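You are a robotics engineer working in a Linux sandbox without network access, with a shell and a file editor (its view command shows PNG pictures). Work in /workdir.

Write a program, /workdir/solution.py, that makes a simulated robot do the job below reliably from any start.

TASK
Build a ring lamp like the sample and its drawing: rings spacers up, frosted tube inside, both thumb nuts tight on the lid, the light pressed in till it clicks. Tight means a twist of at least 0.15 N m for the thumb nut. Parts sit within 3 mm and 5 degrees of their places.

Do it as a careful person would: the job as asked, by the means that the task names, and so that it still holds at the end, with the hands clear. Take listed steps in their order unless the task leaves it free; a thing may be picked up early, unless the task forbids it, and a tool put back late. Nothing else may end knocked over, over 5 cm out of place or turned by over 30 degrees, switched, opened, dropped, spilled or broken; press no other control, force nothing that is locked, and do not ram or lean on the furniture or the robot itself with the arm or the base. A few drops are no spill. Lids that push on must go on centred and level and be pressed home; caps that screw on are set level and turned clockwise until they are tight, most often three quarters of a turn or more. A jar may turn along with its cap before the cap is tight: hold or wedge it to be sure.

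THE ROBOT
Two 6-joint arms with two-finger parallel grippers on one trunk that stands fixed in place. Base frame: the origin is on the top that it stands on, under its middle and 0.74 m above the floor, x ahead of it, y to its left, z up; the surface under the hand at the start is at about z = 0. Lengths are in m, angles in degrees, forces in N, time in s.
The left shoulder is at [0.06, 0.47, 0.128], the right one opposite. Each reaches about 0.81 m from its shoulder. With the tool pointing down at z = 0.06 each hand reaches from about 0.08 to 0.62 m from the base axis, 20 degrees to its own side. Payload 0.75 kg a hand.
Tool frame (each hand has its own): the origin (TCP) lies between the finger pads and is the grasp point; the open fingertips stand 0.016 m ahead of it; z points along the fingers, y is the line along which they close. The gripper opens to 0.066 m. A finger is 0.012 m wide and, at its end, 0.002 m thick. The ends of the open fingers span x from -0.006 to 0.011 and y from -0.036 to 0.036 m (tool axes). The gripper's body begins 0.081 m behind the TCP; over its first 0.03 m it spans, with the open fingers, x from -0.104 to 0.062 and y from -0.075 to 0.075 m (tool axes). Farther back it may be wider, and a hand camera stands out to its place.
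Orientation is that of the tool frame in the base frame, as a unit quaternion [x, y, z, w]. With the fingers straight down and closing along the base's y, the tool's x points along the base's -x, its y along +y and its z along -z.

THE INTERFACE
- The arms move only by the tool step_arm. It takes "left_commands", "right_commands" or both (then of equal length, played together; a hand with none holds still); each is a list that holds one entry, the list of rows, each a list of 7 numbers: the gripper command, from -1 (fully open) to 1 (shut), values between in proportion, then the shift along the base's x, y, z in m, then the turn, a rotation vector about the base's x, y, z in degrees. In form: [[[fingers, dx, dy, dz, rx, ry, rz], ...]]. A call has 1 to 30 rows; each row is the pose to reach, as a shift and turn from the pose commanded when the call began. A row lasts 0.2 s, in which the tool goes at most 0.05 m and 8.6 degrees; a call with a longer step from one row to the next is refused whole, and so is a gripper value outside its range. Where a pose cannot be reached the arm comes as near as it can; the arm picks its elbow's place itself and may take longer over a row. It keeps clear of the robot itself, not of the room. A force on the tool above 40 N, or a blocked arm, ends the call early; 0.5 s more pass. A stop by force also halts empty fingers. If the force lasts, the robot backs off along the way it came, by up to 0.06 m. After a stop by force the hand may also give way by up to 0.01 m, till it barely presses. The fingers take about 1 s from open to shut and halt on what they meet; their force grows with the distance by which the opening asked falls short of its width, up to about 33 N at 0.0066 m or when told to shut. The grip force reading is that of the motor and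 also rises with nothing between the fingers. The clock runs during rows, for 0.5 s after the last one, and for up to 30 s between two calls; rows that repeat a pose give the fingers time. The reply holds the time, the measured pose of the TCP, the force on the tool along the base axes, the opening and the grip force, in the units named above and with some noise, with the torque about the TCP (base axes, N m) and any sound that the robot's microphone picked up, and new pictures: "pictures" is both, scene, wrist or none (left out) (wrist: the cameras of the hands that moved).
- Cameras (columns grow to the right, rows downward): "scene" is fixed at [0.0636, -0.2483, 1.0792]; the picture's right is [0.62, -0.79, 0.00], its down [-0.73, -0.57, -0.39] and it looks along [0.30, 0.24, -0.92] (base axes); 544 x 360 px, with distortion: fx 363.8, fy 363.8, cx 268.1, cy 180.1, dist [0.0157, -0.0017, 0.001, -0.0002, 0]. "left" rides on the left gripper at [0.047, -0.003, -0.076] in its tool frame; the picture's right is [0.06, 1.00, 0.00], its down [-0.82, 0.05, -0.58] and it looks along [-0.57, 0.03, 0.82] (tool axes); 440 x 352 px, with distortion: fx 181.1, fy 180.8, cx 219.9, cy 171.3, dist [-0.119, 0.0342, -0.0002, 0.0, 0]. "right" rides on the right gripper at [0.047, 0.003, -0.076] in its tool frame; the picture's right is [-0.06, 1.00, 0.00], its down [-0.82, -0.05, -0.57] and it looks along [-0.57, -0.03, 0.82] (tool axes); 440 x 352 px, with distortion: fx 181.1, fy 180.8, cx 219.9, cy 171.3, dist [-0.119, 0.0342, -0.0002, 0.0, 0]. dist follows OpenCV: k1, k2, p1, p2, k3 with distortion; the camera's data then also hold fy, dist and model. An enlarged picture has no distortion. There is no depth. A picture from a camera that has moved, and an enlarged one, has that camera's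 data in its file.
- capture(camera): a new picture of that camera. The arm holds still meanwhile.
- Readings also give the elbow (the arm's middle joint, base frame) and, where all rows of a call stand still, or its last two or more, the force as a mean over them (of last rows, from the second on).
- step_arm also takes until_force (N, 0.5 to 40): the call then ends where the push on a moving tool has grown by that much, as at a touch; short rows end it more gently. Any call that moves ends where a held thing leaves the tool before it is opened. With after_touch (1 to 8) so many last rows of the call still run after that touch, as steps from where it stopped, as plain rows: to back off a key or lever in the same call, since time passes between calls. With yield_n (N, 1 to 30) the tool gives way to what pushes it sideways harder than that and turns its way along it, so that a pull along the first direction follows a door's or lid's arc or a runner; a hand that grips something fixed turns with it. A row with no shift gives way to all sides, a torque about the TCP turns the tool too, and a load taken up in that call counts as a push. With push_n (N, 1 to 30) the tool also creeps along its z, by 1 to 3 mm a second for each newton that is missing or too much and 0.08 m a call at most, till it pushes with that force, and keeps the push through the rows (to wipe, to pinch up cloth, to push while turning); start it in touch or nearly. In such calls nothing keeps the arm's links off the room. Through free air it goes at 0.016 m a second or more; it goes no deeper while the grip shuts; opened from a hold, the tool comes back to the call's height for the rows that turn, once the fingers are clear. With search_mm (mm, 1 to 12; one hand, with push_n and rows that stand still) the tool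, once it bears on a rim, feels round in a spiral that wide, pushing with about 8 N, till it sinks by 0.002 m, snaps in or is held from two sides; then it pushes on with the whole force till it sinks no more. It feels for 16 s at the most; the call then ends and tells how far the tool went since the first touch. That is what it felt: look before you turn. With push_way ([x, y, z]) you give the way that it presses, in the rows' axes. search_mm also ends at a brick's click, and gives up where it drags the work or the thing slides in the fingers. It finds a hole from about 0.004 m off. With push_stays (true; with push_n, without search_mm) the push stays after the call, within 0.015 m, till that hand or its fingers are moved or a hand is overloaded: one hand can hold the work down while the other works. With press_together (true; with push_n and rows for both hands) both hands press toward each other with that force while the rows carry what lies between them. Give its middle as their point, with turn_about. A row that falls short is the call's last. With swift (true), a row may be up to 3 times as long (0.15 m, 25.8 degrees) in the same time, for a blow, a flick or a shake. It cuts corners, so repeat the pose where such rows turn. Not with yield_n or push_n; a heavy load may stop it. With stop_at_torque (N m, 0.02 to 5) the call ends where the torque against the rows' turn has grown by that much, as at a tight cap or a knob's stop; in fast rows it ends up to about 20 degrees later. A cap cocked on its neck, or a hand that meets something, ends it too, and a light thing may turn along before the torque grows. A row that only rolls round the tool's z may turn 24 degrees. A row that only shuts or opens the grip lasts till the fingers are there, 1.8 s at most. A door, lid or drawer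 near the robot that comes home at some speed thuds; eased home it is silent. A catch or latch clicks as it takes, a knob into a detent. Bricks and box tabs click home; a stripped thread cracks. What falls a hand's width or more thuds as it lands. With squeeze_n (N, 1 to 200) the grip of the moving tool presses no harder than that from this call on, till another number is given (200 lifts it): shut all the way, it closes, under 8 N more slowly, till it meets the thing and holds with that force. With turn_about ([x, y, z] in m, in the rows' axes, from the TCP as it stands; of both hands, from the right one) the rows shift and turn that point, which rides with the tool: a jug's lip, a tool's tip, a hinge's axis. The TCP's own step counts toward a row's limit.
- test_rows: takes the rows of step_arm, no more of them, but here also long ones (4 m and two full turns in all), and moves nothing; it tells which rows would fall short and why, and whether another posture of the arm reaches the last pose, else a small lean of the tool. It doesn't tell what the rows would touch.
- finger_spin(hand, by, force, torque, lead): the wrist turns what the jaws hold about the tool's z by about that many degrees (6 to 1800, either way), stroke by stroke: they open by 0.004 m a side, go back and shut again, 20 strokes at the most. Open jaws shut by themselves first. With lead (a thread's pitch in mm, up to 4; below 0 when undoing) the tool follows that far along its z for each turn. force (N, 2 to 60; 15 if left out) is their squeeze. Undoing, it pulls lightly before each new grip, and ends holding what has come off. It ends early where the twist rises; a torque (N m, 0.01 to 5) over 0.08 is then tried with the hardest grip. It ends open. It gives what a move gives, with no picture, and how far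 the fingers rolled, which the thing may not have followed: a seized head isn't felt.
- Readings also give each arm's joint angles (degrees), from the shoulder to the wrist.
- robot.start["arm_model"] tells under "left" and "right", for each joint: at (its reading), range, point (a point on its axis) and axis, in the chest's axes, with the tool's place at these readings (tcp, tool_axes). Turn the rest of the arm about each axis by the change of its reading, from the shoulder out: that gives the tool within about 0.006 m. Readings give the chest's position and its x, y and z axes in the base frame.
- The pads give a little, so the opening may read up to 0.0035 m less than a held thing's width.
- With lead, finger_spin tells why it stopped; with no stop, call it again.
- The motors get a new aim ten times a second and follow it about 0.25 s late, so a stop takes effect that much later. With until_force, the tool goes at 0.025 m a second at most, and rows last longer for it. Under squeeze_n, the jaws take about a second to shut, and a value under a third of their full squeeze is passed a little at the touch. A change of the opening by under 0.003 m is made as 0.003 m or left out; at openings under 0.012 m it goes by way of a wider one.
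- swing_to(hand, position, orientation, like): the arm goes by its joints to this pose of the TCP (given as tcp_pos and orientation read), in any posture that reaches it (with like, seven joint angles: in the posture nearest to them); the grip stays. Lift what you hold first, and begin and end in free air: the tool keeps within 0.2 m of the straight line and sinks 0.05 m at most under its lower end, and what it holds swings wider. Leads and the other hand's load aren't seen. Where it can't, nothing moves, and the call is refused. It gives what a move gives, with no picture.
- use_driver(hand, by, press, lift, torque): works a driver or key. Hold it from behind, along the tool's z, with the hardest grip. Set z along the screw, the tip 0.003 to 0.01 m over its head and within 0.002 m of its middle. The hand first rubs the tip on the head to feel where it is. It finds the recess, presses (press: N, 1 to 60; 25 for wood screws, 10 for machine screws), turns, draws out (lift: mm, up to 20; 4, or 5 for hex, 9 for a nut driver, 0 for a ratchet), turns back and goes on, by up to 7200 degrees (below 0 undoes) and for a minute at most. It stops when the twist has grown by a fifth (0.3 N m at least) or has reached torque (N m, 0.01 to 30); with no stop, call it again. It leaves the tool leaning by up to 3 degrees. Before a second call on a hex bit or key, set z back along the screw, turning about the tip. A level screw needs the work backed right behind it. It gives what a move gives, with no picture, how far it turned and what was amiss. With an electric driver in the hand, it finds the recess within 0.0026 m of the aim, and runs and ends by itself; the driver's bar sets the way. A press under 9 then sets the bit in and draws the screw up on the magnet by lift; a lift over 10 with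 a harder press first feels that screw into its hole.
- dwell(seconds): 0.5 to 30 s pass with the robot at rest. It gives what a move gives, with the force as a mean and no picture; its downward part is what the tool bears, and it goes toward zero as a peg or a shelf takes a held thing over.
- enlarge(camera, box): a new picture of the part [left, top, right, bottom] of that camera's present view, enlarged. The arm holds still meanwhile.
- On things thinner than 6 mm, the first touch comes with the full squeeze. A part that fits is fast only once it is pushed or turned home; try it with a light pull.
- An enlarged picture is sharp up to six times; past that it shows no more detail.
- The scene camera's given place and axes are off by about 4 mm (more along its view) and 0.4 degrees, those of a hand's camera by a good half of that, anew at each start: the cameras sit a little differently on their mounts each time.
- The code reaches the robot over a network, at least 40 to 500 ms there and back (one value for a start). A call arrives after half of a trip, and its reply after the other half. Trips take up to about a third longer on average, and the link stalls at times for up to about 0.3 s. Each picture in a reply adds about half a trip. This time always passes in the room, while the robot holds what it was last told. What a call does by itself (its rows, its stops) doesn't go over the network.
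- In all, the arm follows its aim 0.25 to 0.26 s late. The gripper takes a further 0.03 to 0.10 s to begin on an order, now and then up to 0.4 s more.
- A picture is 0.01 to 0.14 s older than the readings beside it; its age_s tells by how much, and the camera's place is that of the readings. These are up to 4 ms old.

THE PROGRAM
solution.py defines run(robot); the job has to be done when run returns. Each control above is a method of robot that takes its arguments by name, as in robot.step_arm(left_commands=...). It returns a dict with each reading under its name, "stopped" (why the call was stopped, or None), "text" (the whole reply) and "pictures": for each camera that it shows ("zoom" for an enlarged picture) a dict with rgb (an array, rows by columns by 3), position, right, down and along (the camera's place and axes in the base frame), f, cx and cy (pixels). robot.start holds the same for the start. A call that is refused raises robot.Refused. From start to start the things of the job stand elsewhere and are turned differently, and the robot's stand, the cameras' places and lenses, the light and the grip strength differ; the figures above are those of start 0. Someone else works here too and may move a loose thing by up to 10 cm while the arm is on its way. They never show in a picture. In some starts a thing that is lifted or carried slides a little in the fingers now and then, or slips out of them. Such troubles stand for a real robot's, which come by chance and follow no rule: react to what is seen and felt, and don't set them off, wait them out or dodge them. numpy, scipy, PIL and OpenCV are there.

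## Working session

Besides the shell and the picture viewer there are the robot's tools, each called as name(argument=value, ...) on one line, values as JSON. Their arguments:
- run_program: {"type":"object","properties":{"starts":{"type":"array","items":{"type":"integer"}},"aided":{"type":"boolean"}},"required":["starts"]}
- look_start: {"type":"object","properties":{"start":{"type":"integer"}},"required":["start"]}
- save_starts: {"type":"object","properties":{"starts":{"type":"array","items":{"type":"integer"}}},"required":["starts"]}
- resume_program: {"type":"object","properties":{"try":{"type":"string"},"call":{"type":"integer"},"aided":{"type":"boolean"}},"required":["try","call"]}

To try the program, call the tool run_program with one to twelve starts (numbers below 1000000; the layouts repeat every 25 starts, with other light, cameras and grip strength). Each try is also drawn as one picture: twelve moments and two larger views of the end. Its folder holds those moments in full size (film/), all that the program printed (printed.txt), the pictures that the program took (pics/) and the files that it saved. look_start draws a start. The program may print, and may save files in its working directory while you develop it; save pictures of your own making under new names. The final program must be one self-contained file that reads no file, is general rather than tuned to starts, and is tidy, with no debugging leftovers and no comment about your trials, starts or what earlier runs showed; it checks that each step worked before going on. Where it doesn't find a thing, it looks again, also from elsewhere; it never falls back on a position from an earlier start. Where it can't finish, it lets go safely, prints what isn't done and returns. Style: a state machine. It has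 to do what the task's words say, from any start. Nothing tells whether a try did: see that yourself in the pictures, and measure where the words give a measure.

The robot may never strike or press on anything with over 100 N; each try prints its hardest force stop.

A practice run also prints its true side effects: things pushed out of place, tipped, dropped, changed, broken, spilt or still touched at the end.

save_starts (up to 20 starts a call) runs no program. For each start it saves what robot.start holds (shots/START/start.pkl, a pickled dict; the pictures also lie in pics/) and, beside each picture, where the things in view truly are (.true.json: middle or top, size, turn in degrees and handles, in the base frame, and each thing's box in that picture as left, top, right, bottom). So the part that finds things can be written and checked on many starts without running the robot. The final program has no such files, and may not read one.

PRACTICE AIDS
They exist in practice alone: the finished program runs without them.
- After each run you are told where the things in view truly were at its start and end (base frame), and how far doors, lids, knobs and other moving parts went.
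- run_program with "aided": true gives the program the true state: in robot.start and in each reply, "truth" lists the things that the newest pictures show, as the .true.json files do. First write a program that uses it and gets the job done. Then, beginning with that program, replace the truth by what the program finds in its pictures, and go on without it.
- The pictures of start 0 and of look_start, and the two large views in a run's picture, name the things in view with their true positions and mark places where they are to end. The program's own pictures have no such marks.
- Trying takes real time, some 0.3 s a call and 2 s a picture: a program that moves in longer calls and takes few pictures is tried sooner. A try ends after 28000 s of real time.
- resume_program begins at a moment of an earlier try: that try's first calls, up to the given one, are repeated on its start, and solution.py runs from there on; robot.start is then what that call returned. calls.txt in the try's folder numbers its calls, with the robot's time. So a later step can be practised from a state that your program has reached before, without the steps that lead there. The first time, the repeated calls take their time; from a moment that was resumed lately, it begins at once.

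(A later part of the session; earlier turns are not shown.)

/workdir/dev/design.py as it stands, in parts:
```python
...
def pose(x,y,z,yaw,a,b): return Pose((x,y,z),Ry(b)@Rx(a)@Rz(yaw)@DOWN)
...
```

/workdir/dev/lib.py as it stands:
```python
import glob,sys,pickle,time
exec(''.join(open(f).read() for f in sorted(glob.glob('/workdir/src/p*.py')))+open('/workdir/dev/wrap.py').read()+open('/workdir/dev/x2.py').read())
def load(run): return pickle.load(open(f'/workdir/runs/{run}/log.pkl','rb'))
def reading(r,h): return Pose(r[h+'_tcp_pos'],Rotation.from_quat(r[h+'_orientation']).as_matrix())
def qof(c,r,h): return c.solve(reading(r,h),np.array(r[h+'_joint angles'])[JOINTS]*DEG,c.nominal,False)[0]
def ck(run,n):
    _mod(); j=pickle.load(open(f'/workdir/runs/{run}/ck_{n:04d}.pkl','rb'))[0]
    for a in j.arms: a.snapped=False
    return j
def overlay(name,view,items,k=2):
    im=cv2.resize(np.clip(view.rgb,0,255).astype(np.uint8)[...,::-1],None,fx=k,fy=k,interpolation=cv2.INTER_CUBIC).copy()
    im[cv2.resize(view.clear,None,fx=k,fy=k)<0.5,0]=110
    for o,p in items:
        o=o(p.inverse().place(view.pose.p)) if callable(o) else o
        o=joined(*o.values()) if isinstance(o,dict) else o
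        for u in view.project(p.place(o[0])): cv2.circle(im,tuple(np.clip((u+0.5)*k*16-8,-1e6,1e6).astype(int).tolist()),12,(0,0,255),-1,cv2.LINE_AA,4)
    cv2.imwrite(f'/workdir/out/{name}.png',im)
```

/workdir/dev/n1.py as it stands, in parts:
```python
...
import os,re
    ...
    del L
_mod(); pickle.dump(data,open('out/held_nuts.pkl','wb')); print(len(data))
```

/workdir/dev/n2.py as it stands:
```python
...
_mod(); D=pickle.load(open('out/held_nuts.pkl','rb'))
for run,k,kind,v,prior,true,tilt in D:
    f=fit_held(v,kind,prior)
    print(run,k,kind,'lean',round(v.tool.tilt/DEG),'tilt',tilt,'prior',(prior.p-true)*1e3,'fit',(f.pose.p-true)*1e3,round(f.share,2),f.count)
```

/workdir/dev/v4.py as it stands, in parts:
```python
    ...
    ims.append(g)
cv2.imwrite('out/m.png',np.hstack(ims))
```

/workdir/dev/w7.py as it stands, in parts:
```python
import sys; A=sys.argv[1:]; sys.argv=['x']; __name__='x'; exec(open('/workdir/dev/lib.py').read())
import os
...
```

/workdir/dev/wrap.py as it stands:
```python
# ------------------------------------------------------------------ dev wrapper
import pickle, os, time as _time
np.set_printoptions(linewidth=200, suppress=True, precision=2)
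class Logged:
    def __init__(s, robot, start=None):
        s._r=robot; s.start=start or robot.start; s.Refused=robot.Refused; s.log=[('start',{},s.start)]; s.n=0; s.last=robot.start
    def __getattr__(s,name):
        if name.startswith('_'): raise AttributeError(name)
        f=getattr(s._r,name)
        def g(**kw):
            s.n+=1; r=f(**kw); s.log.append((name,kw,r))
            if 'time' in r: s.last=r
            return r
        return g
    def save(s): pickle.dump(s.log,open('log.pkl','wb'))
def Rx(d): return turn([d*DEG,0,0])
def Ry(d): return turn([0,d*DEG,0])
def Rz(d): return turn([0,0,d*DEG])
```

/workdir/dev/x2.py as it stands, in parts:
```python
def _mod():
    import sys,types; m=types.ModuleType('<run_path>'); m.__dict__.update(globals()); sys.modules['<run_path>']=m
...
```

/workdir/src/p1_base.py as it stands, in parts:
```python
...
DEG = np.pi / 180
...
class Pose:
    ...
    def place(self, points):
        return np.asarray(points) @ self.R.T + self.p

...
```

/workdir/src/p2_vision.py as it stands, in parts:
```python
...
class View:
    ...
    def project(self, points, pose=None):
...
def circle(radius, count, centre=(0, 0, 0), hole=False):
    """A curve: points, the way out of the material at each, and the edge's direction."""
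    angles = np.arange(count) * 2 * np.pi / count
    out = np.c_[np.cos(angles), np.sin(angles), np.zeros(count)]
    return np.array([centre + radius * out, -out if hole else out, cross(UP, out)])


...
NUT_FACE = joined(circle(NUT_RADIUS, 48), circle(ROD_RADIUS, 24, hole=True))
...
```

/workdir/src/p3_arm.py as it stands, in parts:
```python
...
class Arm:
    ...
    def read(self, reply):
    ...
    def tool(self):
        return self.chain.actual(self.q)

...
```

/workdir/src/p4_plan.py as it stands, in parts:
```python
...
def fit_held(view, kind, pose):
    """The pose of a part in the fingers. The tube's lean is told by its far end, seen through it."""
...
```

```bash
cd /workdir; sed -i "s/__name__='x'/__name__='<run_path>'/" dev/n1.py dev/n2.py; python dev/n1.py && python dev/n2.py
```

```text
86
037_start10 356 nut lean 1 tilt 1 prior [-3.37  1.59 -0.04] fit [-3.13  1.58 -0.34] 0.85 40
037_start10 473 nut lean 20 tilt 0 prior [-2.71  0.87  0.52] fit [-2.6   1.05  0.99] 0.83 40
037_start10 627 light lean 20 tilt 0 prior [-3.01  1.61 -1.13] fit [-2.99  1.42 -0.92] 0.9 54
037_start13 271 nut lean 0 tilt 1 prior [-3.76 -5.29 -0.91] fit [-3.59 -5.17 -0.62] 0.87 40
037_start13 385 nut lean 20 tilt 1 prior [-5.11 -3.79  0.53] fit [-4.99 -4.23  0.57] 0.94 45
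037_start13 496 light lean 10 tilt 0 prior [-4.8  -4.64 -1.25] fit [-4.82 -4.6  -1.79] 0.7 50
037_start3 288 nut lean 1 tilt 1 prior [-1.26 -2.78 -0.17] fit [-1.62 -3.12  0.42] 0.83 39
037_start3 400 nut lean 5 tilt 0 prior [-2.37 -3.25 -0.09] fit [-2.36 -3.52 -1.32] 0.68 32
037_start3 601 light lean 5 tilt 1 prior [-0.88 -3.4  -0.79] fit [-1.02 -3.69 -0.54] 0.85 58
037_start4 362 nut lean 0 tilt 1 prior [-4.03  0.44 -0.11] fit [-4.49  0.04  0.23] 0.96 44
037_start4 474 nut lean 10 tilt 1 prior [-3.33  1.32  0.42] fit [-3.34  0.86 -0.93] 0.74 34
037_start4 586 light lean 15 tilt 1 prior [-3.45  1.29 -0.55] fit [-3.51  1.15 -0.25] 0.66 46
037_start6 403 nut lean 0 tilt 0 prior [ 2.52 -4.63  0.32] fit [ 2.53 -4.7   0.33] 0.87 41
037_start6 512 nut lean 10 tilt 0 prior [ 3.07 -4.82 -0.58] fit [ 3.19 -4.87 -0.57] 0.76 35
037_start6 627 light lean 5 tilt 0 prior [ 2.61 -4.3  -1.34] fit [ 2.36 -3.9  -1.2 ] 0.65 43
037_start7 426 nut lean 5 tilt 1 prior [-3.66  1.87  0.27] fit [-3.72  2.3  -1.31] 0.67 31
037_start7 434 nut lean 5 tilt 1 prior [-3.37  1.24  0.78] fit [-3.56  1.42 -0.2 ] 0.72 33
037_start7 544 nut lean 5 tilt 1 prior [-3.57  2.5   0.33] fit [-3.78  1.65 -1.49] 0.67 31
037_start7 649 light lean 10 tilt 0 prior [-3.79  2.11 -0.72] fit [-3.85  2.15 -0.14] 0.91 63
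038_start10 333 nut lean 0 tilt 0 prior [-3.44  1.74 -0.22] fit [-3.09  1.72 -0.43] 0.79 37
038_start10 339 nut lean 0 tilt 0 prior [-3.03  0.89 -0.29] fit [-2.7   0.87 -0.46] 0.87 41
038_start10 437 nut lean 15 tilt 0 prior [-3.17  0.76  0.06] fit [-3.09  1.42 -0.07] 0.8 36
038_start10 553 light lean 20 tilt 1 prior [-2.98  1.11 -0.19] fit [-2.77  1.3   0.24] 0.9 54
038_start12 405 nut lean 5 tilt 1 prior [ 6.19 -7.68 -0.51] fit [ 6.08 -6.76 -1.19] 0.57 26
038_start12 552 nut lean 5 tilt 1 prior [ 3.95 -6.62  0.3 ] fit [ 3.96 -7.1  -0.26] 0.73 35
038_start12 3244 light lean 10 tilt 1 prior [ 4.22 -6.06 -0.72] fit [ 4.28 -6.36 -0.48] 0.74 51
038_start14 368 nut lean 10 tilt 1 prior [-0.54 -0.69 -0.2 ] fit [-0.46 -0.69 -0.5 ] 0.73 35
038_start14 935 nut lean 20 tilt 0 prior [-0.62 -0.37  0.61] fit [-0.63 -0.39  0.2 ] 0.85 40
038_start14 1061 light lean 15 tilt 0 prior [ 0.02  0.23 -0.14] fit [-0.15  0.15 -0.16] 0.76 53
038_start15 292 nut lean 15 tilt 0 prior [ 1.47 -3.9  -0.4 ] fit [ 1.47 -3.98  0.09] 0.83 40
038_start15 388 nut lean 15 tilt 0 prior [ 1.21 -4.24  0.67] fit [ 1.26 -4.01  2.  ] 0.78 36
038_start15 396 nut lean 15 tilt 1 prior [ 1.37 -4.59  0.71] fit [ 1.36 -3.9  -0.13] 0.74 34
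038_start15 400 nut lean 14 tilt 0 prior [ 1.29 -4.7   0.32] fit [ 1.36 -4.11 -0.4 ] 0.76 35
038_start15 404 nut lean 14 tilt 0 prior [ 1.9  -4.4   0.16] fit [ 1.97 -3.81 -0.34] 0.74 34
038_start15 408 nut lean 14 tilt 0 prior [ 1.64 -4.99  0.34] fit [ 1.59 -4.44 -0.23] 0.71 32
038_start15 412 nut lean 14 tilt 1 prior [ 1.56 -4.4   0.09] fit [ 1.62 -3.92 -0.06] 0.87 40
038_start15 416 nut lean 14 tilt 1 prior [ 1.93 -4.09  0.56] fit [ 1.94 -3.59  0.39] 0.78 35
038_start15 420 nut lean 14 tilt 1 prior [ 2.03 -4.29  0.28] fit [ 2.09 -3.79  0.05] 0.74 34
038_start15 424 nut lean 14 tilt 1 prior [ 1.49 -4.99  0.31] fit [ 1.59 -4.55  0.79] 0.83 38
038_start15 496 nut lean 14 tilt 1 prior [ 1.76 -3.58  0.06] fit [ 1.74 -3.64  0.43] 0.74 34
038_start15 618 light lean 5 tilt 0 prior [ 1.59 -3.35 -1.72] fit [ 1.54 -3.4  -1.11] 0.94 63
038_start16 293 nut lean 0 tilt 0 prior [ 4.66 -0.88  0.33] fit [ 4.74 -0.62  0.92] 0.85 40
038_start16 413 nut lean 10 tilt 1 prior [ 3.99 -0.86 -0.81] fit [ 4.25 -1.18  0.42] 0.82 37
038_start16 593 light lean 5 tilt 0 prior [ 4.2   0.3  -1.82] fit [ 4.35 -0.72 -1.35] 0.76 52
038_start17 287 nut lean 1 tilt 1 prior [-4.45  2.87 -0.2 ] fit [-4.82  2.87  0.07] 0.85 40
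038_start17 293 nut lean 1 tilt 0 prior [-5.    2.31 -0.54] fit [-5.51  2.37  0.03] 0.85 40
038_start17 299 nut lean 0 tilt 0 prior [-5.1   2.23 -0.99] fit [-5.35  2.15 -0.88] 0.83 39
038_start17 435 nut lean 15 tilt 1 prior [-4.11  2.61 -0.51] fit [-4.07  2.73 -0.85] 0.72 34
038_start17 546 light lean 15 tilt 0 prior [-4.35  2.51 -0.69] fit [-4.36  2.45 -0.21] 0.73 52
038_start23 395 nut lean 0 tilt 0 prior [-6.39 -2.01  0.13] fit [-6.28 -2.17 -0.36] 0.83 39
038_start23 546 nut lean 10 tilt 0 prior [-6.6  -2.76 -0.2 ] fit [-6.67 -2.76 -0.2 ] 0.81 38
038_start23 665 light lean 5 tilt 1 prior [-6.32 -2.23 -0.76] fit [-6.47 -2.5  -0.77] 0.75 50
038_start8 367 nut lean 1 tilt 1 prior [-0.23  0.82  0.14] fit [-0.23  0.89  0.36] 0.83 38
038_start8 493 nut lean 9 tilt 0 prior [-0.29  0.94 -0.44] fit [-0.54  1.14 -1.23] 0.67 31
038_start8 1115 light lean 20 tilt 0 prior [-0.78  0.55 -1.31] fit [-0.81  0.44 -1.  ] 0.88 53
042_start11 290 nut lean 0 tilt 0 prior [-1.92  2.09 -0.36] fit [-1.7   2.16 -0.46] 0.93 42
042_start11 460 nut lean 10 tilt 0 prior [-1.24  2.89  0.11] fit [-1.3   2.63 -0.25] 0.76 35
042_start11 666 light lean 10 tilt 1 prior [-2.42  2.89 -2.07] fit [-2.3   2.55 -1.51] 0.79 57
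042_start18 353 nut lean 6 tilt 1 prior [-1.39  1.84  0.77] fit [-1.24  1.53  0.67] 0.74 34
042_start18 517 nut lean 15 tilt 3 prior [-1.21  0.7   0.58] fit [-0.92 -0.3  -3.82] 0.67 30
042_start19 283 nut lean 0 tilt 0 prior [ 0.84 -0.03 -0.28] fit [ 0.35 -0.22  0.06] 0.91 41
042_start19 438 nut lean 5 tilt 1 prior [0.53 0.66 0.45] fit [ 0.2   0.23 -0.69] 0.84 37
042_start19 445 nut lean 5 tilt 1 prior [ 1.11  0.65 -0.17] fit [ 1.33  0.23 -0.58] 0.78 35
042_start19 449 nut lean 5 tilt 0 prior [ 1.    1.04 -0.52] fit [ 1.17  0.69 -0.52] 0.82 37
042_start19 453 nut lean 4 tilt 1 prior [1.62 0.84 0.07] fit [1.89 0.59 0.53] 0.71 32
042_start19 457 nut lean 4 tilt 1 prior [0.93 1.15 0.48] fit [1.13 0.79 0.79] 0.8 36
042_start19 461 nut lean 4 tilt 1 prior [ 1.49  0.94 -0.12] fit [1.62 0.86 0.66] 0.68 30
042_start19 618 light lean 15 tilt 0 prior [ 0.44 -0.92 -1.18] fit [ 0.77 -0.3  -0.79] 0.92 66
042_start20 294 nut lean 0 tilt 0 prior [-4.85  2.49  0.31] fit [-4.8   2.35  0.14] 0.98 43
042_start20 444 nut lean 15 tilt 0 prior [-4.62  0.97 -0.57] fit [-4.21  1.01  1.  ] 0.77 37
042_start20 452 nut lean 15 tilt 2 prior [-4.01  1.04 -0.44] fit [-4.37  1.22 -0.57] 0.72 34
042_start20 456 nut lean 15 tilt 1 prior [-4.24  1.   -0.72] fit [-4.27  1.09  0.34] 0.85 40
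042_start20 607 light lean 15 tilt 0 prior [-5.26  0.74 -1.32] fit [-4.7   1.47 -0.69] 0.92 66
042_start21 275 nut lean 5 tilt 1 prior [-6.43 -2.86 -0.39] fit [-6.42 -2.6   0.82] 0.82 37
042_start21 282 nut lean 5 tilt 0 prior [-6.71 -3.06 -0.98] fit [-6.66 -2.76  0.23] 0.87 39
042_start21 287 nut lean 5 tilt 0 prior [-5.91 -2.65 -0.52] fit [-5.88 -2.47  0.42] 0.87 39
042_start21 451 nut lean 10 tilt 0 prior [-6.69 -2.14 -0.01] fit [-6.49 -2.37 -0.81] 0.84 38
042_start21 611 light lean 15 tilt 1 prior [-6.99 -2.66 -0.87] fit [-6.77 -2.01 -1.01] 0.87 61
042_start22 415 nut lean 1 tilt 1 prior [3.25 4.49 0.45] fit [3.36 4.53 0.7 ] 0.83 38
042_start22 422 nut lean 0 tilt 0 prior [ 3.4   4.91 -0.24] fit [3.4  4.92 0.09] 0.87 40
042_start22 587 nut lean 10 tilt 0 prior [ 3.99  4.84 -0.27] fit [ 4.13  5.02 -0.24] 0.81 38
042_start22 758 light lean 5 tilt 0 prior [ 4.35  5.49 -1.39] fit [ 4.19  5.33 -0.89] 0.7 49
042_start9 283 nut lean 0 tilt 1 prior [-1.16  0.71  0.21] fit [-1.23  0.69  0.23] 0.93 43
042_start9 449 nut lean 20 tilt 1 prior [-0.51  0.8  -0.98] fit [-0.36  0.76 -0.19] 0.91 42
042_start9 455 nut lean 20 tilt 0 prior [-0.44  1.45 -1.23] fit [-0.35  1.43 -0.24] 0.85 39
042_start9 619 light lean 10 tilt 0 prior [-0.75  0.81 -2.18] fit [-0.84  0.64 -1.77] 0.75 54
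```

```bash
cd /workdir; python - <<'EOF'
import re,glob,numpy as np
n=0
for f in sorted(glob.glob('runs/03[3-8]*/notes.txt')+glob.glob('runs/042*/notes.txt')):
    st=''
    for l in open(f):
        if l[0]=='[': st=l.strip()
        m=re.match(r'\s+in hand \[(.*)\] (\S+)',l)
        if m:
            n+=1
            v=np.array(m[1].split(),float)
            if np.abs(v[:3]).max()>1.8 or np.abs(v[3:]).max()>2.5: print(f[5:-10],st,v,m[2])
print(n)
EOF
```

```text
034_start5 [495] t=1678 step 11 bring [ 1.28 -0.71  4.17  0.    0.   -0.  ] 0.3
035_start5 [542] t=1864 step 11 bring [-0.69  1.1  -4.37 -0.    0.    0.  ] 0.59
036_start0 [163] t=566 step 5 bring [-1.18  0.39  0.62  0.7  -0.49 -3.39] 0.79
036_start0 [388] t=1296 step 9 bring [-2.9   0.25 -0.42  0.1  -0.21 -2.21] 0.79
036_start10 [42] t=161 step 0 shift [-0.21 -0.2   1.97  0.    0.   -0.  ] 0.81
036_start3 [41] t=187 step 0 thread [ 0.17 -0.04 -4.98  0.21  3.02  0.23] 0.55
036_start3 [94] t=394 step 0 bring [ 0.11 -0.06 -3.29  0.57  1.67  0.16] 0.7
036_start4 [153] t=507 step 5 bring [ 4.87 -1.86  0.25 -0.2  -0.78 -4.71] 0.77
036_start4 [238] t=753 step 9 bring [-3.62  0.82  0.08  0.44  0.67 -3.23] 0.79
036_start6 [75] t=294 step 2 bring [ 0.31 -0.18  0.4  -0.86 -0.75 -3.67] 0.59
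036_start6 [156] t=562 step 2 bring [-2.01 -0.65 -0.02 -0.07 -0.61 -2.37] 0.7
036_start6 [322] t=1087 step 9 bring [-3.66 -0.27 -0.5   0.39 -0.12 -2.54] 0.73
036_start7 [334] t=1227 step 9 bring [-4.41  0.49 -0.1  -0.04 -0.56 -3.69] 0.7
037_start10 [55] t=209 step 0 shift [-0.16 -0.47  1.99  0.    0.    0.  ] 0.76
037_start10 [337] t=1249 step 9 bring [-4.34  0.02  0.13  0.2   0.22 -4.14] 0.73
037_start12 [54] t=215 step 0 shift [-0.05 -0.48  2.24 -0.    0.   -0.  ] 0.73
037_start13 [180] t=681 step 6 bring [-5.89 -0.14  0.22  0.41 -1.55  6.04] 0.71
037_start13 [250] t=920 step 9 bring [-3.62  0.77 -0.1   0.21  0.04 -2.45] 0.69
037_start17 [160] t=686 step 2 bring [-5.06  1.23 -0.13  0.25 -0.1  -4.58] 0.7
037_start23 [223] t=894 step 8 bring [ 0.07 -0.81 -5.82  3.09  0.14  0.01] 0.92
037_start3 [71] t=288 step 0 bring [-0.49  0.11 -2.18  0.21  0.79 -0.05] 0.67
037_start3 [146] t=585 step 4 bring [ 0.21 -0.1  -2.97 -0.1   1.13 -0.  ] 0.73
037_start3 [186] t=727 step 6 thread [ 0.01  0.06 -3.   -0.05  1.27  0.18] 0.74
037_start3 [270] t=1026 step 9 bring [-3.38  0.67 -0.33  0.3   0.3  -3.42] 0.75
037_start4 [165] t=622 step 5 bring [ 5.97 -2.4  -0.13 -0.21 -1.56 -6.49] 0.72
037_start4 [325] t=1220 step 9 bring [-3.88  0.69  0.03  0.42  0.22 -3.54] 0.72
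037_start6 [127] t=548 step 0 thread [ 0.62  0.06 -7.6  -0.79  4.31  0.53] 0.59
037_start6 [165] t=689 step 2 bring [-4.01 -1.07  0.24  0.08 -0.93 -3.8 ] 0.76
037_start6 [384] t=1576 step 9 bring [-3.42 -0.02 -0.18 -0.75  1.4  -0.92] 0.71
037_start7 [406] t=1658 step 9 bring [-3.62  0.4  -0.29 -0.23 -0.41 -3.73] 0.75
037_start7 [542] t=2110 step 11 bring [-0.21 -0.85 -1.82  0.   -0.   -0.  ] 0.67
038_start10 [51] t=231 step 0 shift [-0.3  -0.67  1.83  0.    0.   -0.  ] 0.74
038_start10 [314] t=1113 step 9 bring [-3.01 -0.12  0.    0.52 -0.01 -2.73] 0.78
038_start12 [385] t=1290 step 9 bring [ 3.54 -0.58 -0.78 -0.48 -2.38  1.88] 0.68
038_start14 [273] t=1069 step 7 thread [ 0.53  0.52  3.34 -3.85  0.71  1.75] 0.68
038_start14 [348] t=1281 step 9 bring [-3.    0.52  0.12  0.39 -0.02 -2.66] 0.78
038_start15 [270] t=920 step 9 bring [-2.74  0.17 -0.25  0.27  0.21 -2.65] 0.83
038_start15 [389] t=1280 step 11 set_on [-0.07  0.4  -1.97 -0.    0.    0.  ] 0.78
038_start16 [105] t=402 step 2 thread [-0.46  0.23 -4.51 -0.36 -2.3  -0.14] 0.66
038_start16 [128] t=479 step 3 thread [ -4.55   4.02 -10.41  -4.86   0.43   1.45] 0.73
038_start16 [149] t=548 step 4 bring [ 1.71  5.36  0.36 -1.05  0.54 -5.19] 0.78
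038_start16 [176] t=629 step 5 bring [ 3.42 -1.   -0.24 -1.95 -5.52 -4.47] 0.78
038_start16 [274] t=905 step 9 bring [-4.27  0.28  0.09  0.16  0.05 -5.17] 0.75
038_start17 [105] t=398 step 2 bring [-6.63  1.78 -0.4   0.14  0.18 -6.03] 0.62
038_start17 [267] t=890 step 9 bring [-4.42  0.07 -0.71  0.33 -0.03 -4.42] 0.66
038_start23 [91] t=388 step 1 bring [ 0.06  0.05 -3.26  0.04  1.23  0.2 ] 0.77
038_start23 [133] t=535 step 3 bring [-0.02 -0.11 -3.43 -0.73  0.84 -0.25] 0.8
038_start23 [196] t=765 step 6 thread [-0.04 -0.24  2.01  2.14  0.33  0.02] 0.67
038_start23 [298] t=1180 step 6 bring [ 0.1   0.05 -3.99 -0.24  1.68  0.03] 0.74
038_start23 [375] t=1418 step 9 bring [-3.54 -0.42 -0.17  0.36 -0.01 -3.13] 0.76
038_start8 [345] t=1169 step 9 bring [-3.18  0.19 -0.12  0.45  0.16 -2.55] 0.74
042_start11 [55] t=264 step 0 shift [-0.41  1.55  2.55  0.    0.   -0.  ] 0.79
042_start11 [271] t=1015 step 9 bring [-2.86 -0.36 -0.12  0.44  0.13 -3.1 ] 0.8
042_start18 [110] t=479 step 2 thread [-0.1  -0.05 -2.66  0.18  1.26  0.46] 0.64
042_start18 [166] t=694 step 5 bring [ 0.09  0.1  -4.29 -0.34  0.87 -0.38] 0.6
042_start18 [168] t=706 step 5 thread [-0.01  0.04 -3.08 -0.46  0.52  0.09] 0.62
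042_start18 [283] t=1084 step 9 bring [-3.63 -0.54  0.01  0.4   0.25 -2.56] 0.79
042_start18 [515] t=1840 step 11 bring [ 0.29 -1.   -4.4   0.   -0.    0.  ] 0.67
042_start19 [262] t=862 step 9 bring [-5.06 -0.94 -0.28 -0.08  0.02 -5.23] 0.85
042_start20 [54] t=257 step 0 shift [-0.88 -0.87  1.81 -0.    0.   -0.  ] 0.85
042_start20 [274] t=1008 step 9 bring [-2.83  0.23 -0.21  0.38  0.1  -2.25] 0.83
042_start21 [53] t=255 step 0 shift [-1.19 -1.84  1.86 -0.    0.   -0.  ] 0.9
042_start21 [256] t=936 step 9 bring [-3.97 -0.75 -0.23  0.25 -0.37 -3.22] 0.71
042_start22 [71] t=286 step 0 bring [-0.87 -0.17 -5.83 -0.33  3.75  0.25] 0.72
042_start22 [88] t=343 step 1 bring [-0.    0.   -5.74  0.4   1.83  0.33] 0.67
042_start22 [289] t=1056 step 8 bring [-0.19 -0.71 -2.7   0.75 -0.39  0.  ] 0.91
042_start22 [393] t=1432 step 9 bring [ 3.25  0.71 -0.42  0.14 -0.41  2.9 ] 0.74
042_start24 [127] t=494 step 3 bring [ 0.42 -0.24 -3.73 -0.44  1.15 -0.14] 0.76
042_start24 [242] t=956 step 5 bring [ 3.76  0.7  -0.05  1.3  -3.23 -5.7 ] 0.8
042_start9 [265] t=865 step 9 bring [-3.43 -0.43 -0.23  0.31  0.36 -3.35] 0.81
811
```

```bash
cd /workdir; cat > dev/n3.py <<'EOF'
import sys; A=sys.argv[1:]; sys.argv=['x']; __name__='<run_path>'; exec(open('/workdir/dev/lib.py').read())
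_mod(); D=[d for d in pickle.load(open('out/held_nuts.pkl','rb')) if d[2]=='nut']
seen=set(); ims=[]
for run,k,kind,v,prior,true,tilt in D:
    key=(run,round(v.tool.tilt/DEG/5))
    if key in seen or (v.tool.tilt<8*DEG and len(ims)%5): continue
    seen.add(key)
    f=fit_held(v,kind,prior); c=v.project([prior.p])[0].astype(int); K=4; H=38
    im=cv2.resize(np.clip(v.rgb,0,255).astype(np.uint8)[c[1]-H:c[1]+H,c[0]-H:c[0]+H,::-1],None,fx=K,fy=K,interpolation=cv2.INTER_CUBIC).copy()
    for u in v.project(f.pose.place(NUT_FACE[0])): cv2.circle(im,tuple(((u-c+H+0.5)*K*16-8).astype(int).tolist()),14,(0,0,255),-1,cv2.LINE_AA,4)
    cv2.putText(im,f'{run} {k} {(f.pose.p-true)[2]*1e3:.1f}',(2,12),0,0.45,(255,255,255),1); ims.append(im)
ims=ims[-20:]; ims+= [ims[0]*0]*(-len(ims)%5)
cv2.imwrite('out/m.png',np.vstack([np.hstack(ims[i:i+5]) for i in range(0,len(ims),5)]))
EOF
python dev/n3.py
```

```text
(no output)
```

View /workdir/out/m.png

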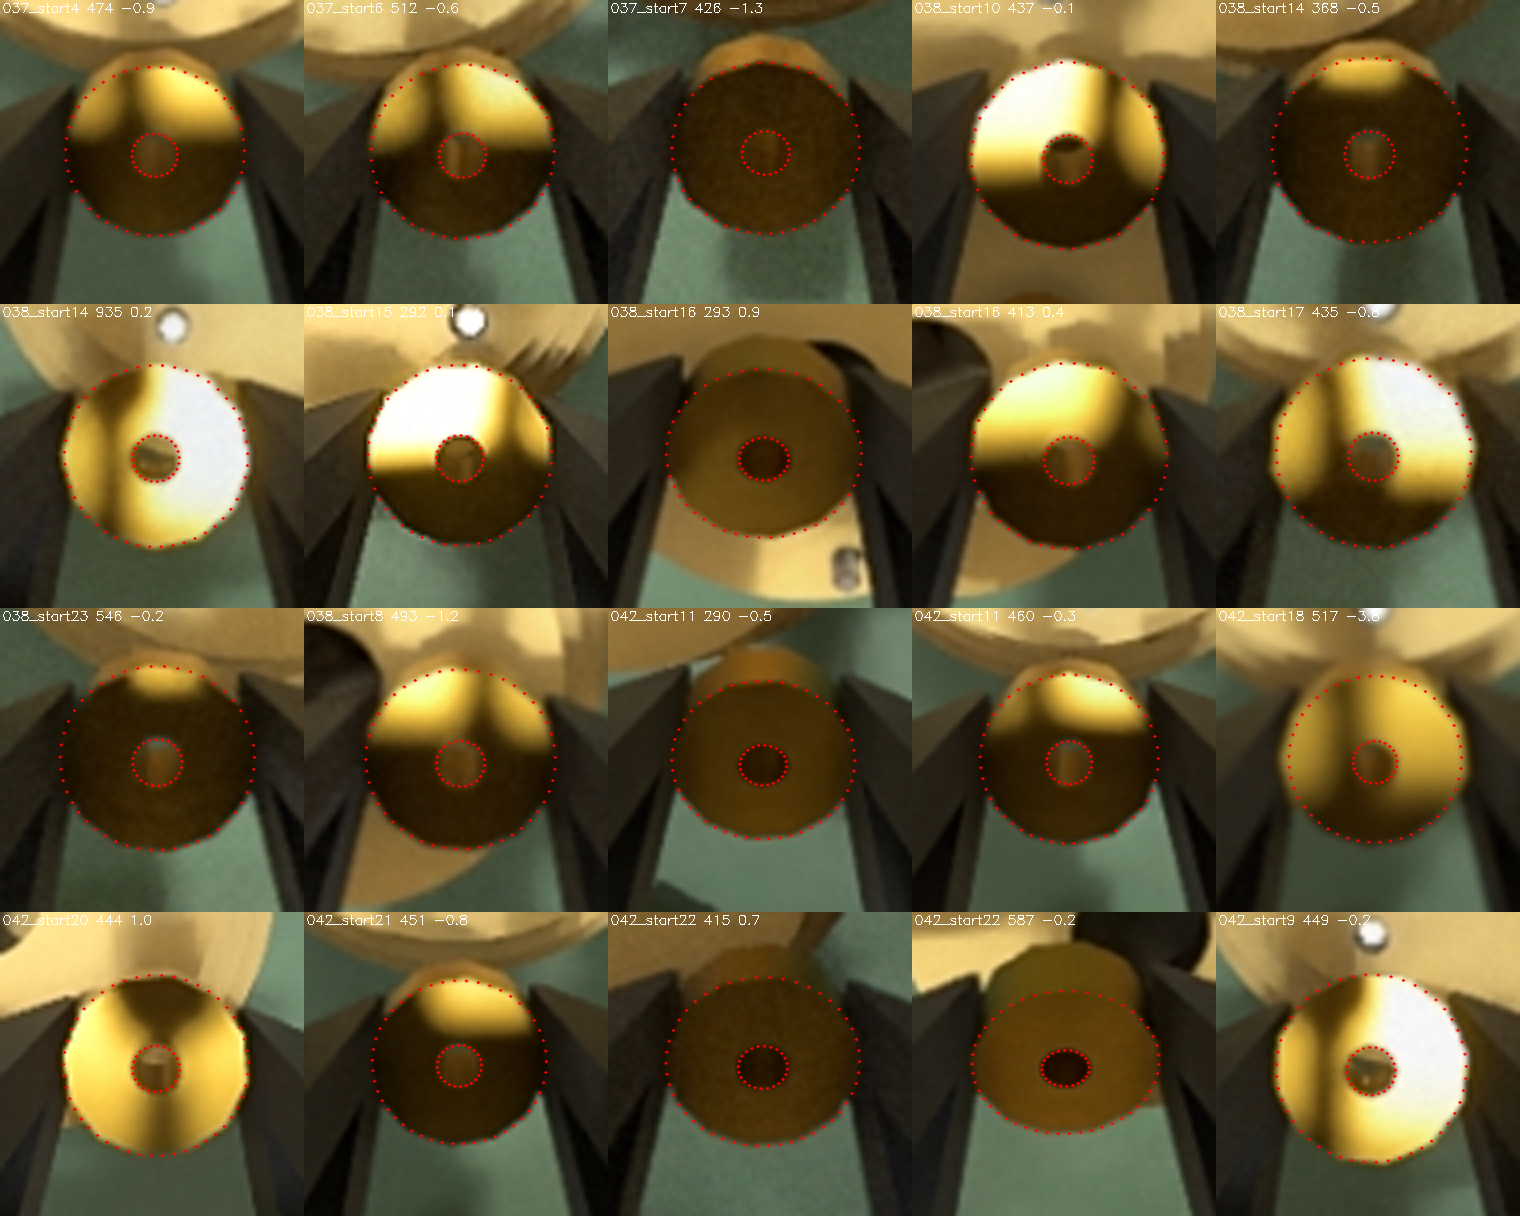

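```bash
cd /workdir; for s in 19 20 21 22; do echo "== $s"; awk '/^\[/{p=($4==10||$4==11)&&($5=="set_on"||$5=="bring")} p' runs/042_start$s/notes.txt | cut -c1-150; done
```

```text
== 19
[281] t=918 step 10 bring
    in hand [-0.49 -0.19  0.34  0.    0.    0.  ] 0.91 41
    lamp [-0.19 -0.08  0.   -0.   -0.    0.  ] 0.78 115
[284] t=926 step 10 set_on
    stroke 9.0 0 [4.3  0.17 5.77 0.54 0.33 0.28] [0. 0. 0. 0. 0. 0.] [  7.4 -11.3   1.8]
    stroke 9.0 14 [-0.12 -0.87  8.63 -0.1  -0.19 -0.06] [-3.87 -0.16  2.91 -0.49 -0.29 -0.25] [  6.6 -10.2   2.8]
    stroke -5.0 0 [-0.35 -0.66 -2.76 -0.52 -0.57 -0.11] [-3.8   0.36  3.13 -0.43 -0.18 -0.22] [ 4.5 -8.   0.1]
[435] t=1252 step 11 bring
    in hand [-0.33 -0.43 -1.13 -0.   -0.   -0.  ] 0.84 37
    lamp [-0.13  0.15  0.    0.    0.    0.  ] 0.63 77
[439] t=1268 step 11 set_on
    stroke 9.0 0 [ 2.82 -0.87 12.58  0.22 -0.29 -0.16] [0. 0. 0. 0. 0. 0.] [4.7 5.2 2.4]
    stroke 9.0 14 [ 0.93  0.4   1.55 -0.42  0.23 -0.17] [-2.54  0.78 -3.22 -0.19  0.26  0.15] [ 8.2 11.6  2.6]
    stroke -5.0 0 [-0.05  0.43 -0.98  0.38 -0.12 -0.22] [-3.1   0.54  1.25  0.06  0.12  0.25] [6.2 9.6 6.3]
    stroke -5.0 20 [-0.76 -0.36 -1.08  0.38 -0.12 -0.22] [-3.07  0.28  1.25 -0.17  0.19  0.38] [5.9 8.1 6.1]
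    stroke -5.0 0 [-0.85 -0.35 -1.15  0.7  -0.29 -0.24] [-3.07  0.28 -1.75 -0.17  0.19  0.38] [6.  8.8 7.7]
    in hand [ 0.49 -0.12  0.44 -0.   -0.   -0.  ] 0.78 35
    stroke -5.0 0 [-0.32  0.32 -0.67 -0.02  0.13  0.13] [-2.56  0.49 -1.75 -0.6   0.37  0.53] [5.2 8.7 8.2]
    stroke -5.0 20 [-0.44 -0.08 -0.68 -0.02 -0.03  0.34] [-2.37  0.3  -1.75 -0.59  0.29  0.44] [4.5 7.2 8.7]
    stroke -5.0 20 [ 0.04 -0.27 -0.77 -0.02 -0.03 -0.27] [-2.1   0.34 -1.75 -0.57  0.31  0.24] [6.6 7.6 7.4]
    in hand [ 0.01  0.19  0.63  0.    0.   -0.  ] 0.8 36
    stroke -5.0 0 [-0.91  0.75 -0.23  0.06  0.01  0.28] [-2.13  0.51 -1.75 -0.56  0.33  0.4 ] [6.1 7.4 8.7]
    stroke -5.0 20 [ 0.91  0.06 -0.14  0.06 -0.09  0.02] [-1.58  0.06 -1.75 -0.6   0.32  0.23] [5.6 7.4 8.2]
    stroke -5.0 20 [ 0.13  0.61 -0.14  0.06 -0.09 -0.01] [-2.13  0.02 -1.75 -0.63  0.38  0.22] [5.6 7.5 8.4]
    in hand [ 0.11  0.12  0.48  0.   -0.    0.  ] 0.67 30
    stroke -5.0 0 [-1.34 -0.57  0.33 -0.1  -0.14 -0.13] [-2.21 -0.35 -1.75 -0.67  0.43  0.23] [5.4 7.3 8.9]
    stroke -5.0 20 [-0.08  0.06  0.43 -0.1   0.18  0.3 ] [-1.4  -0.01 -1.75 -0.6   0.52  0.3 ] [5.1 7.1 8.4]
    stroke -5.0 20 [-2.27  0.36  0.15  0.06  0.08  0.32] [-1.36 -0.04 -1.75 -0.55  0.41  0.12] [5.4 7.1 8.2]
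    in hand [-0.09 -0.11 -0.14  0.   -0.    0.  ] 0.78 35
    stroke -5.0 0 [-0.44  0.5   0.78 -0.1   0.06 -0.11] [ 0.01 -0.26 -1.75 -0.59  0.37 -0.07] [-1.2 -0.4  1.4]
    stroke -5.0 20 [ 0.74  1.71 -0.08  0.38 -0.32 -0.35] [ 0.27 -0.56 -1.75 -0.52  0.33 -0.  ] [5.5 7.7 9.6]
    stroke -5.0 20 [-1.19 -0.18  0.02  0.07  0.19  0.5 ] [-0.17 -1.58 -1.75 -0.75  0.52  0.21] [4.8 7.4 8.1]
    in hand [-0.03  0.18  0.3  -0.    0.    0.  ] 0.66 29
    stroke -5.0 0 [ 2.27 -1.48 -3.11 -0.33  0.36  0.15] [ 0.54 -1.47 -1.75 -0.79  0.41 -0.09] [3.5 3.8 1.9]
== 20
[293] t=1068 step 10 bring
    in hand [ 0.04 -0.14 -0.16  0.    0.   -0.  ] 0.98 43
    lamp [ 0.12  0.14 -0.    0.   -0.    0.  ] 0.72 61
[295] t=1073 step 10 set_on
    stroke 9.0 0 [-1.11 -3.27  5.2   0.24  0.38 -0.08] [0. 0. 0. 0. 0. 0.] [  6.9 -11.    1.7]
    stroke 9.0 14 [ 0.18 -1.15  8.24  0.08 -0.33 -0.06] [ 1.    2.94  3.42 -0.22 -0.34  0.07] [  6.  -10.3   1.6]
    stroke -5.0 0 [ 0.28  0.75 -3.02 -0.01 -0.01  0.06] [ 0.89  3.63  3.87 -0.27 -0.14  0.11] [ 5.2 -8.3  2.9]
[443] t=1434 step 11 bring
    in hand [ 0.41  0.05  1.57 -0.   -0.    0.  ] 0.77 37
    lamp [ 0.23 -0.1  -0.   -0.    0.   -0.  ] 0.66 125
[445] t=1439 step 11 set_on
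    stroke 9.0 0 [-0.9  -1.31  7.56 -0.04  0.17 -0.38] [0. 0. 0. 0. 0. 0.] [  4.3 -10.8   3. ]
    stroke 9.0 14 [-0.04  0.37  9.91  0.24 -0.06  0.13] [ 0.81  1.18  1.29  0.03 -0.16  0.34] [ 4.  -9.7  2.8]
    stroke -5.0 0 [ 0.49  0.08 -2.28  0.16 -0.21 -0.06] [ 0.83  0.96  0.75 -0.11 -0.12  0.26] [  4.5 -10.4   5.9]
    stroke -5.0 0 [ 0.56  0.15 -2.35 -0.28 -0.45 -0.23] [ 0.83  0.96 -2.25 -0.11 -0.12  0.26] [  4.5 -10.7   7. ]
    stroke -5.0 20 [-0.14 -0.29  1.75 -1.   -0.32  0.01] [ 0.5   0.86 -2.25  0.06  0.15  0.39] [ 2.5 -9.1  8.7]
    stroke -5.0 0 [ 0.01 -0.29  1.71 -1.23 -0.55 -0.01] [ 0.5   0.86 -5.25  0.06  0.15  0.39] [ 1.8 -8.5 10.6]
    in hand [-0.77  0.12 -1.69 -0.   -0.    0.  ] 0.79 37
    stroke -5.0 0 [-1.29 -0.41 -0.19 -0.06  0.27 -0.04] [ 0.49  1.04 -5.25  0.8   0.48  0.4 ] [ 2.9 -9.   9.6]
    stroke -5.0 20 [-1.29  0.08 -0.33 -0.15  0.04  0.11] [ 1.27  1.28 -5.25  0.83  0.32  0.42] [ 2.4 -7.   9.9]
    stroke -5.0 20 [ 1.29  0.35 -0.41 -0.11 -0.08 -0.07] [ 2.04  1.24 -5.25  0.92  0.29  0.36] [ 2.2 -6.8  7.7]
    in hand [ 0.38 -0.1   1.28  0.    0.    0.  ] 0.83 39
    stroke -5.0 0 [ 1.48  0.65  0.07 -0.16 -0.45  0.02] [ 1.27  1.03 -5.25  0.99  0.34  0.4 ] [ 2.5 -7.6  8.9]
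    stroke -5.0 20 [-0.54 -1.06 -2.37  0.21  0.38  0.12] [ 0.38  0.64 -5.25  1.08  0.6   0.39] [ 0.8 -5.6  5.6]
    stroke -5.0 0 [-0.58 -1.06 -2.51 -0.02  0.15  0.1 ] [ 0.38  0.64 -8.25  1.08  0.6   0.39] [ 1.8 -6.7 10.3]
== 21
[274] t=1001 step 10 bring
    in hand [ 0.01  0.26  1.22  0.   -0.    0.  ] 0.82 37
    lamp [ 0.28 -0.47 -0.   -0.   -0.    0.  ] 0.63 58
[276] t=1006 step 10 set_on
    stroke 9.0 0 [ 0.15 -2.46  7.85  0.1   0.13 -0.17] [0. 0. 0. 0. 0. 0.] [ 5.9 -8.2  2. ]
    stroke 9.0 14 [-1.07 -0.12  5.15  0.15  0.03 -0.15] [-0.13  2.22  1.04 -0.09 -0.12  0.15] [  7.  -11.4   1.9]
    stroke -5.0 0 [-0.56  0.13 -0.21 -0.36 -0.23 -0.29] [ 0.51  2.29  3.34 -0.18 -0.14  0.24] [ 5.  -8.   5.8]
    stroke -5.0 20 [-0.39  0.31  2.49 -0.36 -0.25  0.11] [ 0.84  2.21  3.34  0.04 -0.    0.42] [ 3.1 -4.5  2.5]
    stroke -5.0 0 [-0.38  0.34 -0.61 -0.36 -0.25  0.12] [ 0.84  2.21  0.34  0.04 -0.    0.42] [ 3.3 -5.1  3.4]
    in hand [ 0.03  0.05 -0.01 -0.   -0.    0.  ] 0.84 38
    stroke -5.0 0 [ 0.31  0.1   1.56 -0.52 -0.45  0.2 ] [1.07 2.01 0.34 0.26 0.15 0.34] [ 1.6 -2.8  2.6]
    stroke -5.0 0 [-0.18  0.31 -0.43 -0.47 -0.3   0.21] [ 1.07  2.01 -2.66  0.26  0.15  0.34] [ 3.2 -6.2  9.3]
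    stroke -5.0 20 [-0.29 -0.81 -0.09 -0.16 -0.12  0.07] [ 1.19  1.82 -2.66  0.54  0.33  0.22] [ 1.2 -2.5  3.1]
    stroke -5.0 20 [ 0.58  0.3  -0.57 -0.11  0.02 -0.33] [ 1.36  2.31 -2.66  0.63  0.4   0.17] [ 1.2 -5.4  5. ]
    in hand [-0.01 -0.08 -0.17 -0.   -0.   -0.  ] 0.96 43
    stroke -5.0 0 [-0.38  0.26 -0.16 -0.32 -0.1  -0.19] [ 1.01  2.12 -2.66  0.7   0.38  0.37] [ 2.1 -2.7  4.8]
    stroke -5.0 20 [-0.19 -0.41 -3.47  0.29  0.5   0.3 ] [ 1.24  1.97 -2.66  0.89  0.45  0.48] [ 3.5 -7.2  7.5]
[449] t=1420 step 11 bring
    in hand [ 0.2  -0.23 -0.8  -0.    0.   -0.  ] 0.84 38
    lamp [ 0.09  0.23  0.   -0.    0.    0.  ] 0.53 75
[452] t=1434 step 11 set_on
    stroke 9.0 0 [ 3.2  -0.44 12.67  0.14 -0.12 -0.46] [0. 0. 0. 0. 0. 0.] [5.8 6.3 3.2]
    stroke 9.0 14 [ 0.03 -0.17  1.58 -0.64  0.31  0.15] [-2.88  0.39 -3.3  -0.13  0.11  0.42] [ 7.4 10.5  2.8]
    stroke -5.0 0 [ 0.2   0.02 -4.01  0.18 -0.3  -0.17] [-2.89  0.5   1.15  0.26 -0.08  0.33] [ 8.1 10.2  5.4]
== 22
[413] t=1494 step 10 bring
    in hand [ 0.11  0.05  0.25  0.    0.   -0.  ] 0.83 38
    lamp [ 0.04 -0.33  0.   -0.   -0.    0.  ] 0.66 100
[416] t=1504 step 10 set_on
    stroke 9.0 0 [ 2.56 -0.91  4.79  0.36  0.27 -0.04] [0. 0. 0. 0. 0. 0.] [  7.3 -11.3   2.7]
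    stroke 9.0 14 [ 0.03 -0.46  7.74  0.04 -0.23 -0.18] [-2.3   0.82  3.79 -0.32 -0.24  0.04] [  7.  -10.5   2.4]
    stroke -5.0 0 [-1.12 -0.3   0.11 -0.31 -0.27  0.02] [-2.32  1.09  4.55 -0.35 -0.11  0.15] [ 5.9 -9.3  4.7]
    stroke -5.0 20 [-1.23 -0.    1.09 -0.32 -0.16  0.15] [-1.65  1.27  4.55 -0.16  0.06  0.13] [ 3.3 -6.4  2. ]
    stroke -5.0 0 [-1.32 -0.    0.4  -0.43 -0.28  0.13] [-1.65  1.27  1.55 -0.16  0.06  0.13] [ 4.9 -8.1  7.3]
    in hand [-0.08 -0.03  0.04 -0.    0.   -0.  ] 0.85 39
    stroke -5.0 0 [-1.05 -0.03  3.12 -0.54 -0.29  0.14] [-0.86  1.28  1.55  0.09  0.23  0.06] [ 0.6 -2.7  2.1]
    stroke -5.0 0 [-1.24  0.1   0.33 -0.42 -0.28  0.11] [-0.86  1.28 -1.57  0.09  0.23  0.06] [ 3.1 -7.   7.8]
    stroke -5.0 20 [-0.51 -0.25  0.02 -0.19 -0.01 -0.08] [-0.11  1.22 -1.57  0.35  0.4  -0.01] [ 0.6 -3.1  2.1]
    stroke -5.0 20 [ 1.19  0.96 -3.04  0.14  0.01 -0.28] [ 0.19  1.37 -1.57  0.46  0.4   0.04] [ 4.4 -4.8  3.9]
[586] t=1862 step 11 bring
    in hand [ 0.14  0.17  0.03 -0.   -0.   -0.  ] 0.81 38
    lamp [-0.12 -0.32  0.   -0.    0.    0.  ] 0.59 55
[588] t=1866 step 11 set_on
    stroke 9.0 0 [-0.91  1.78  4.87 -0.5   0.19  0.15] [0. 0. 0. 0. 0. 0.] [5.9 9.6 1.9]
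    stroke 9.0 14 [ 0.84  0.51  9.58  0.11 -0.08  0.05] [ 0.82 -1.61  3.71  0.45 -0.17 -0.14] [ 6.  10.   2.1]
    stroke -5.0 0 [ 1.09 -0.16 -3.58  0.27 -0.1  -0.1 ] [ 0.32 -1.91  3.36  0.38 -0.13 -0.17] [ 5.5  8.8 -0.2]
```

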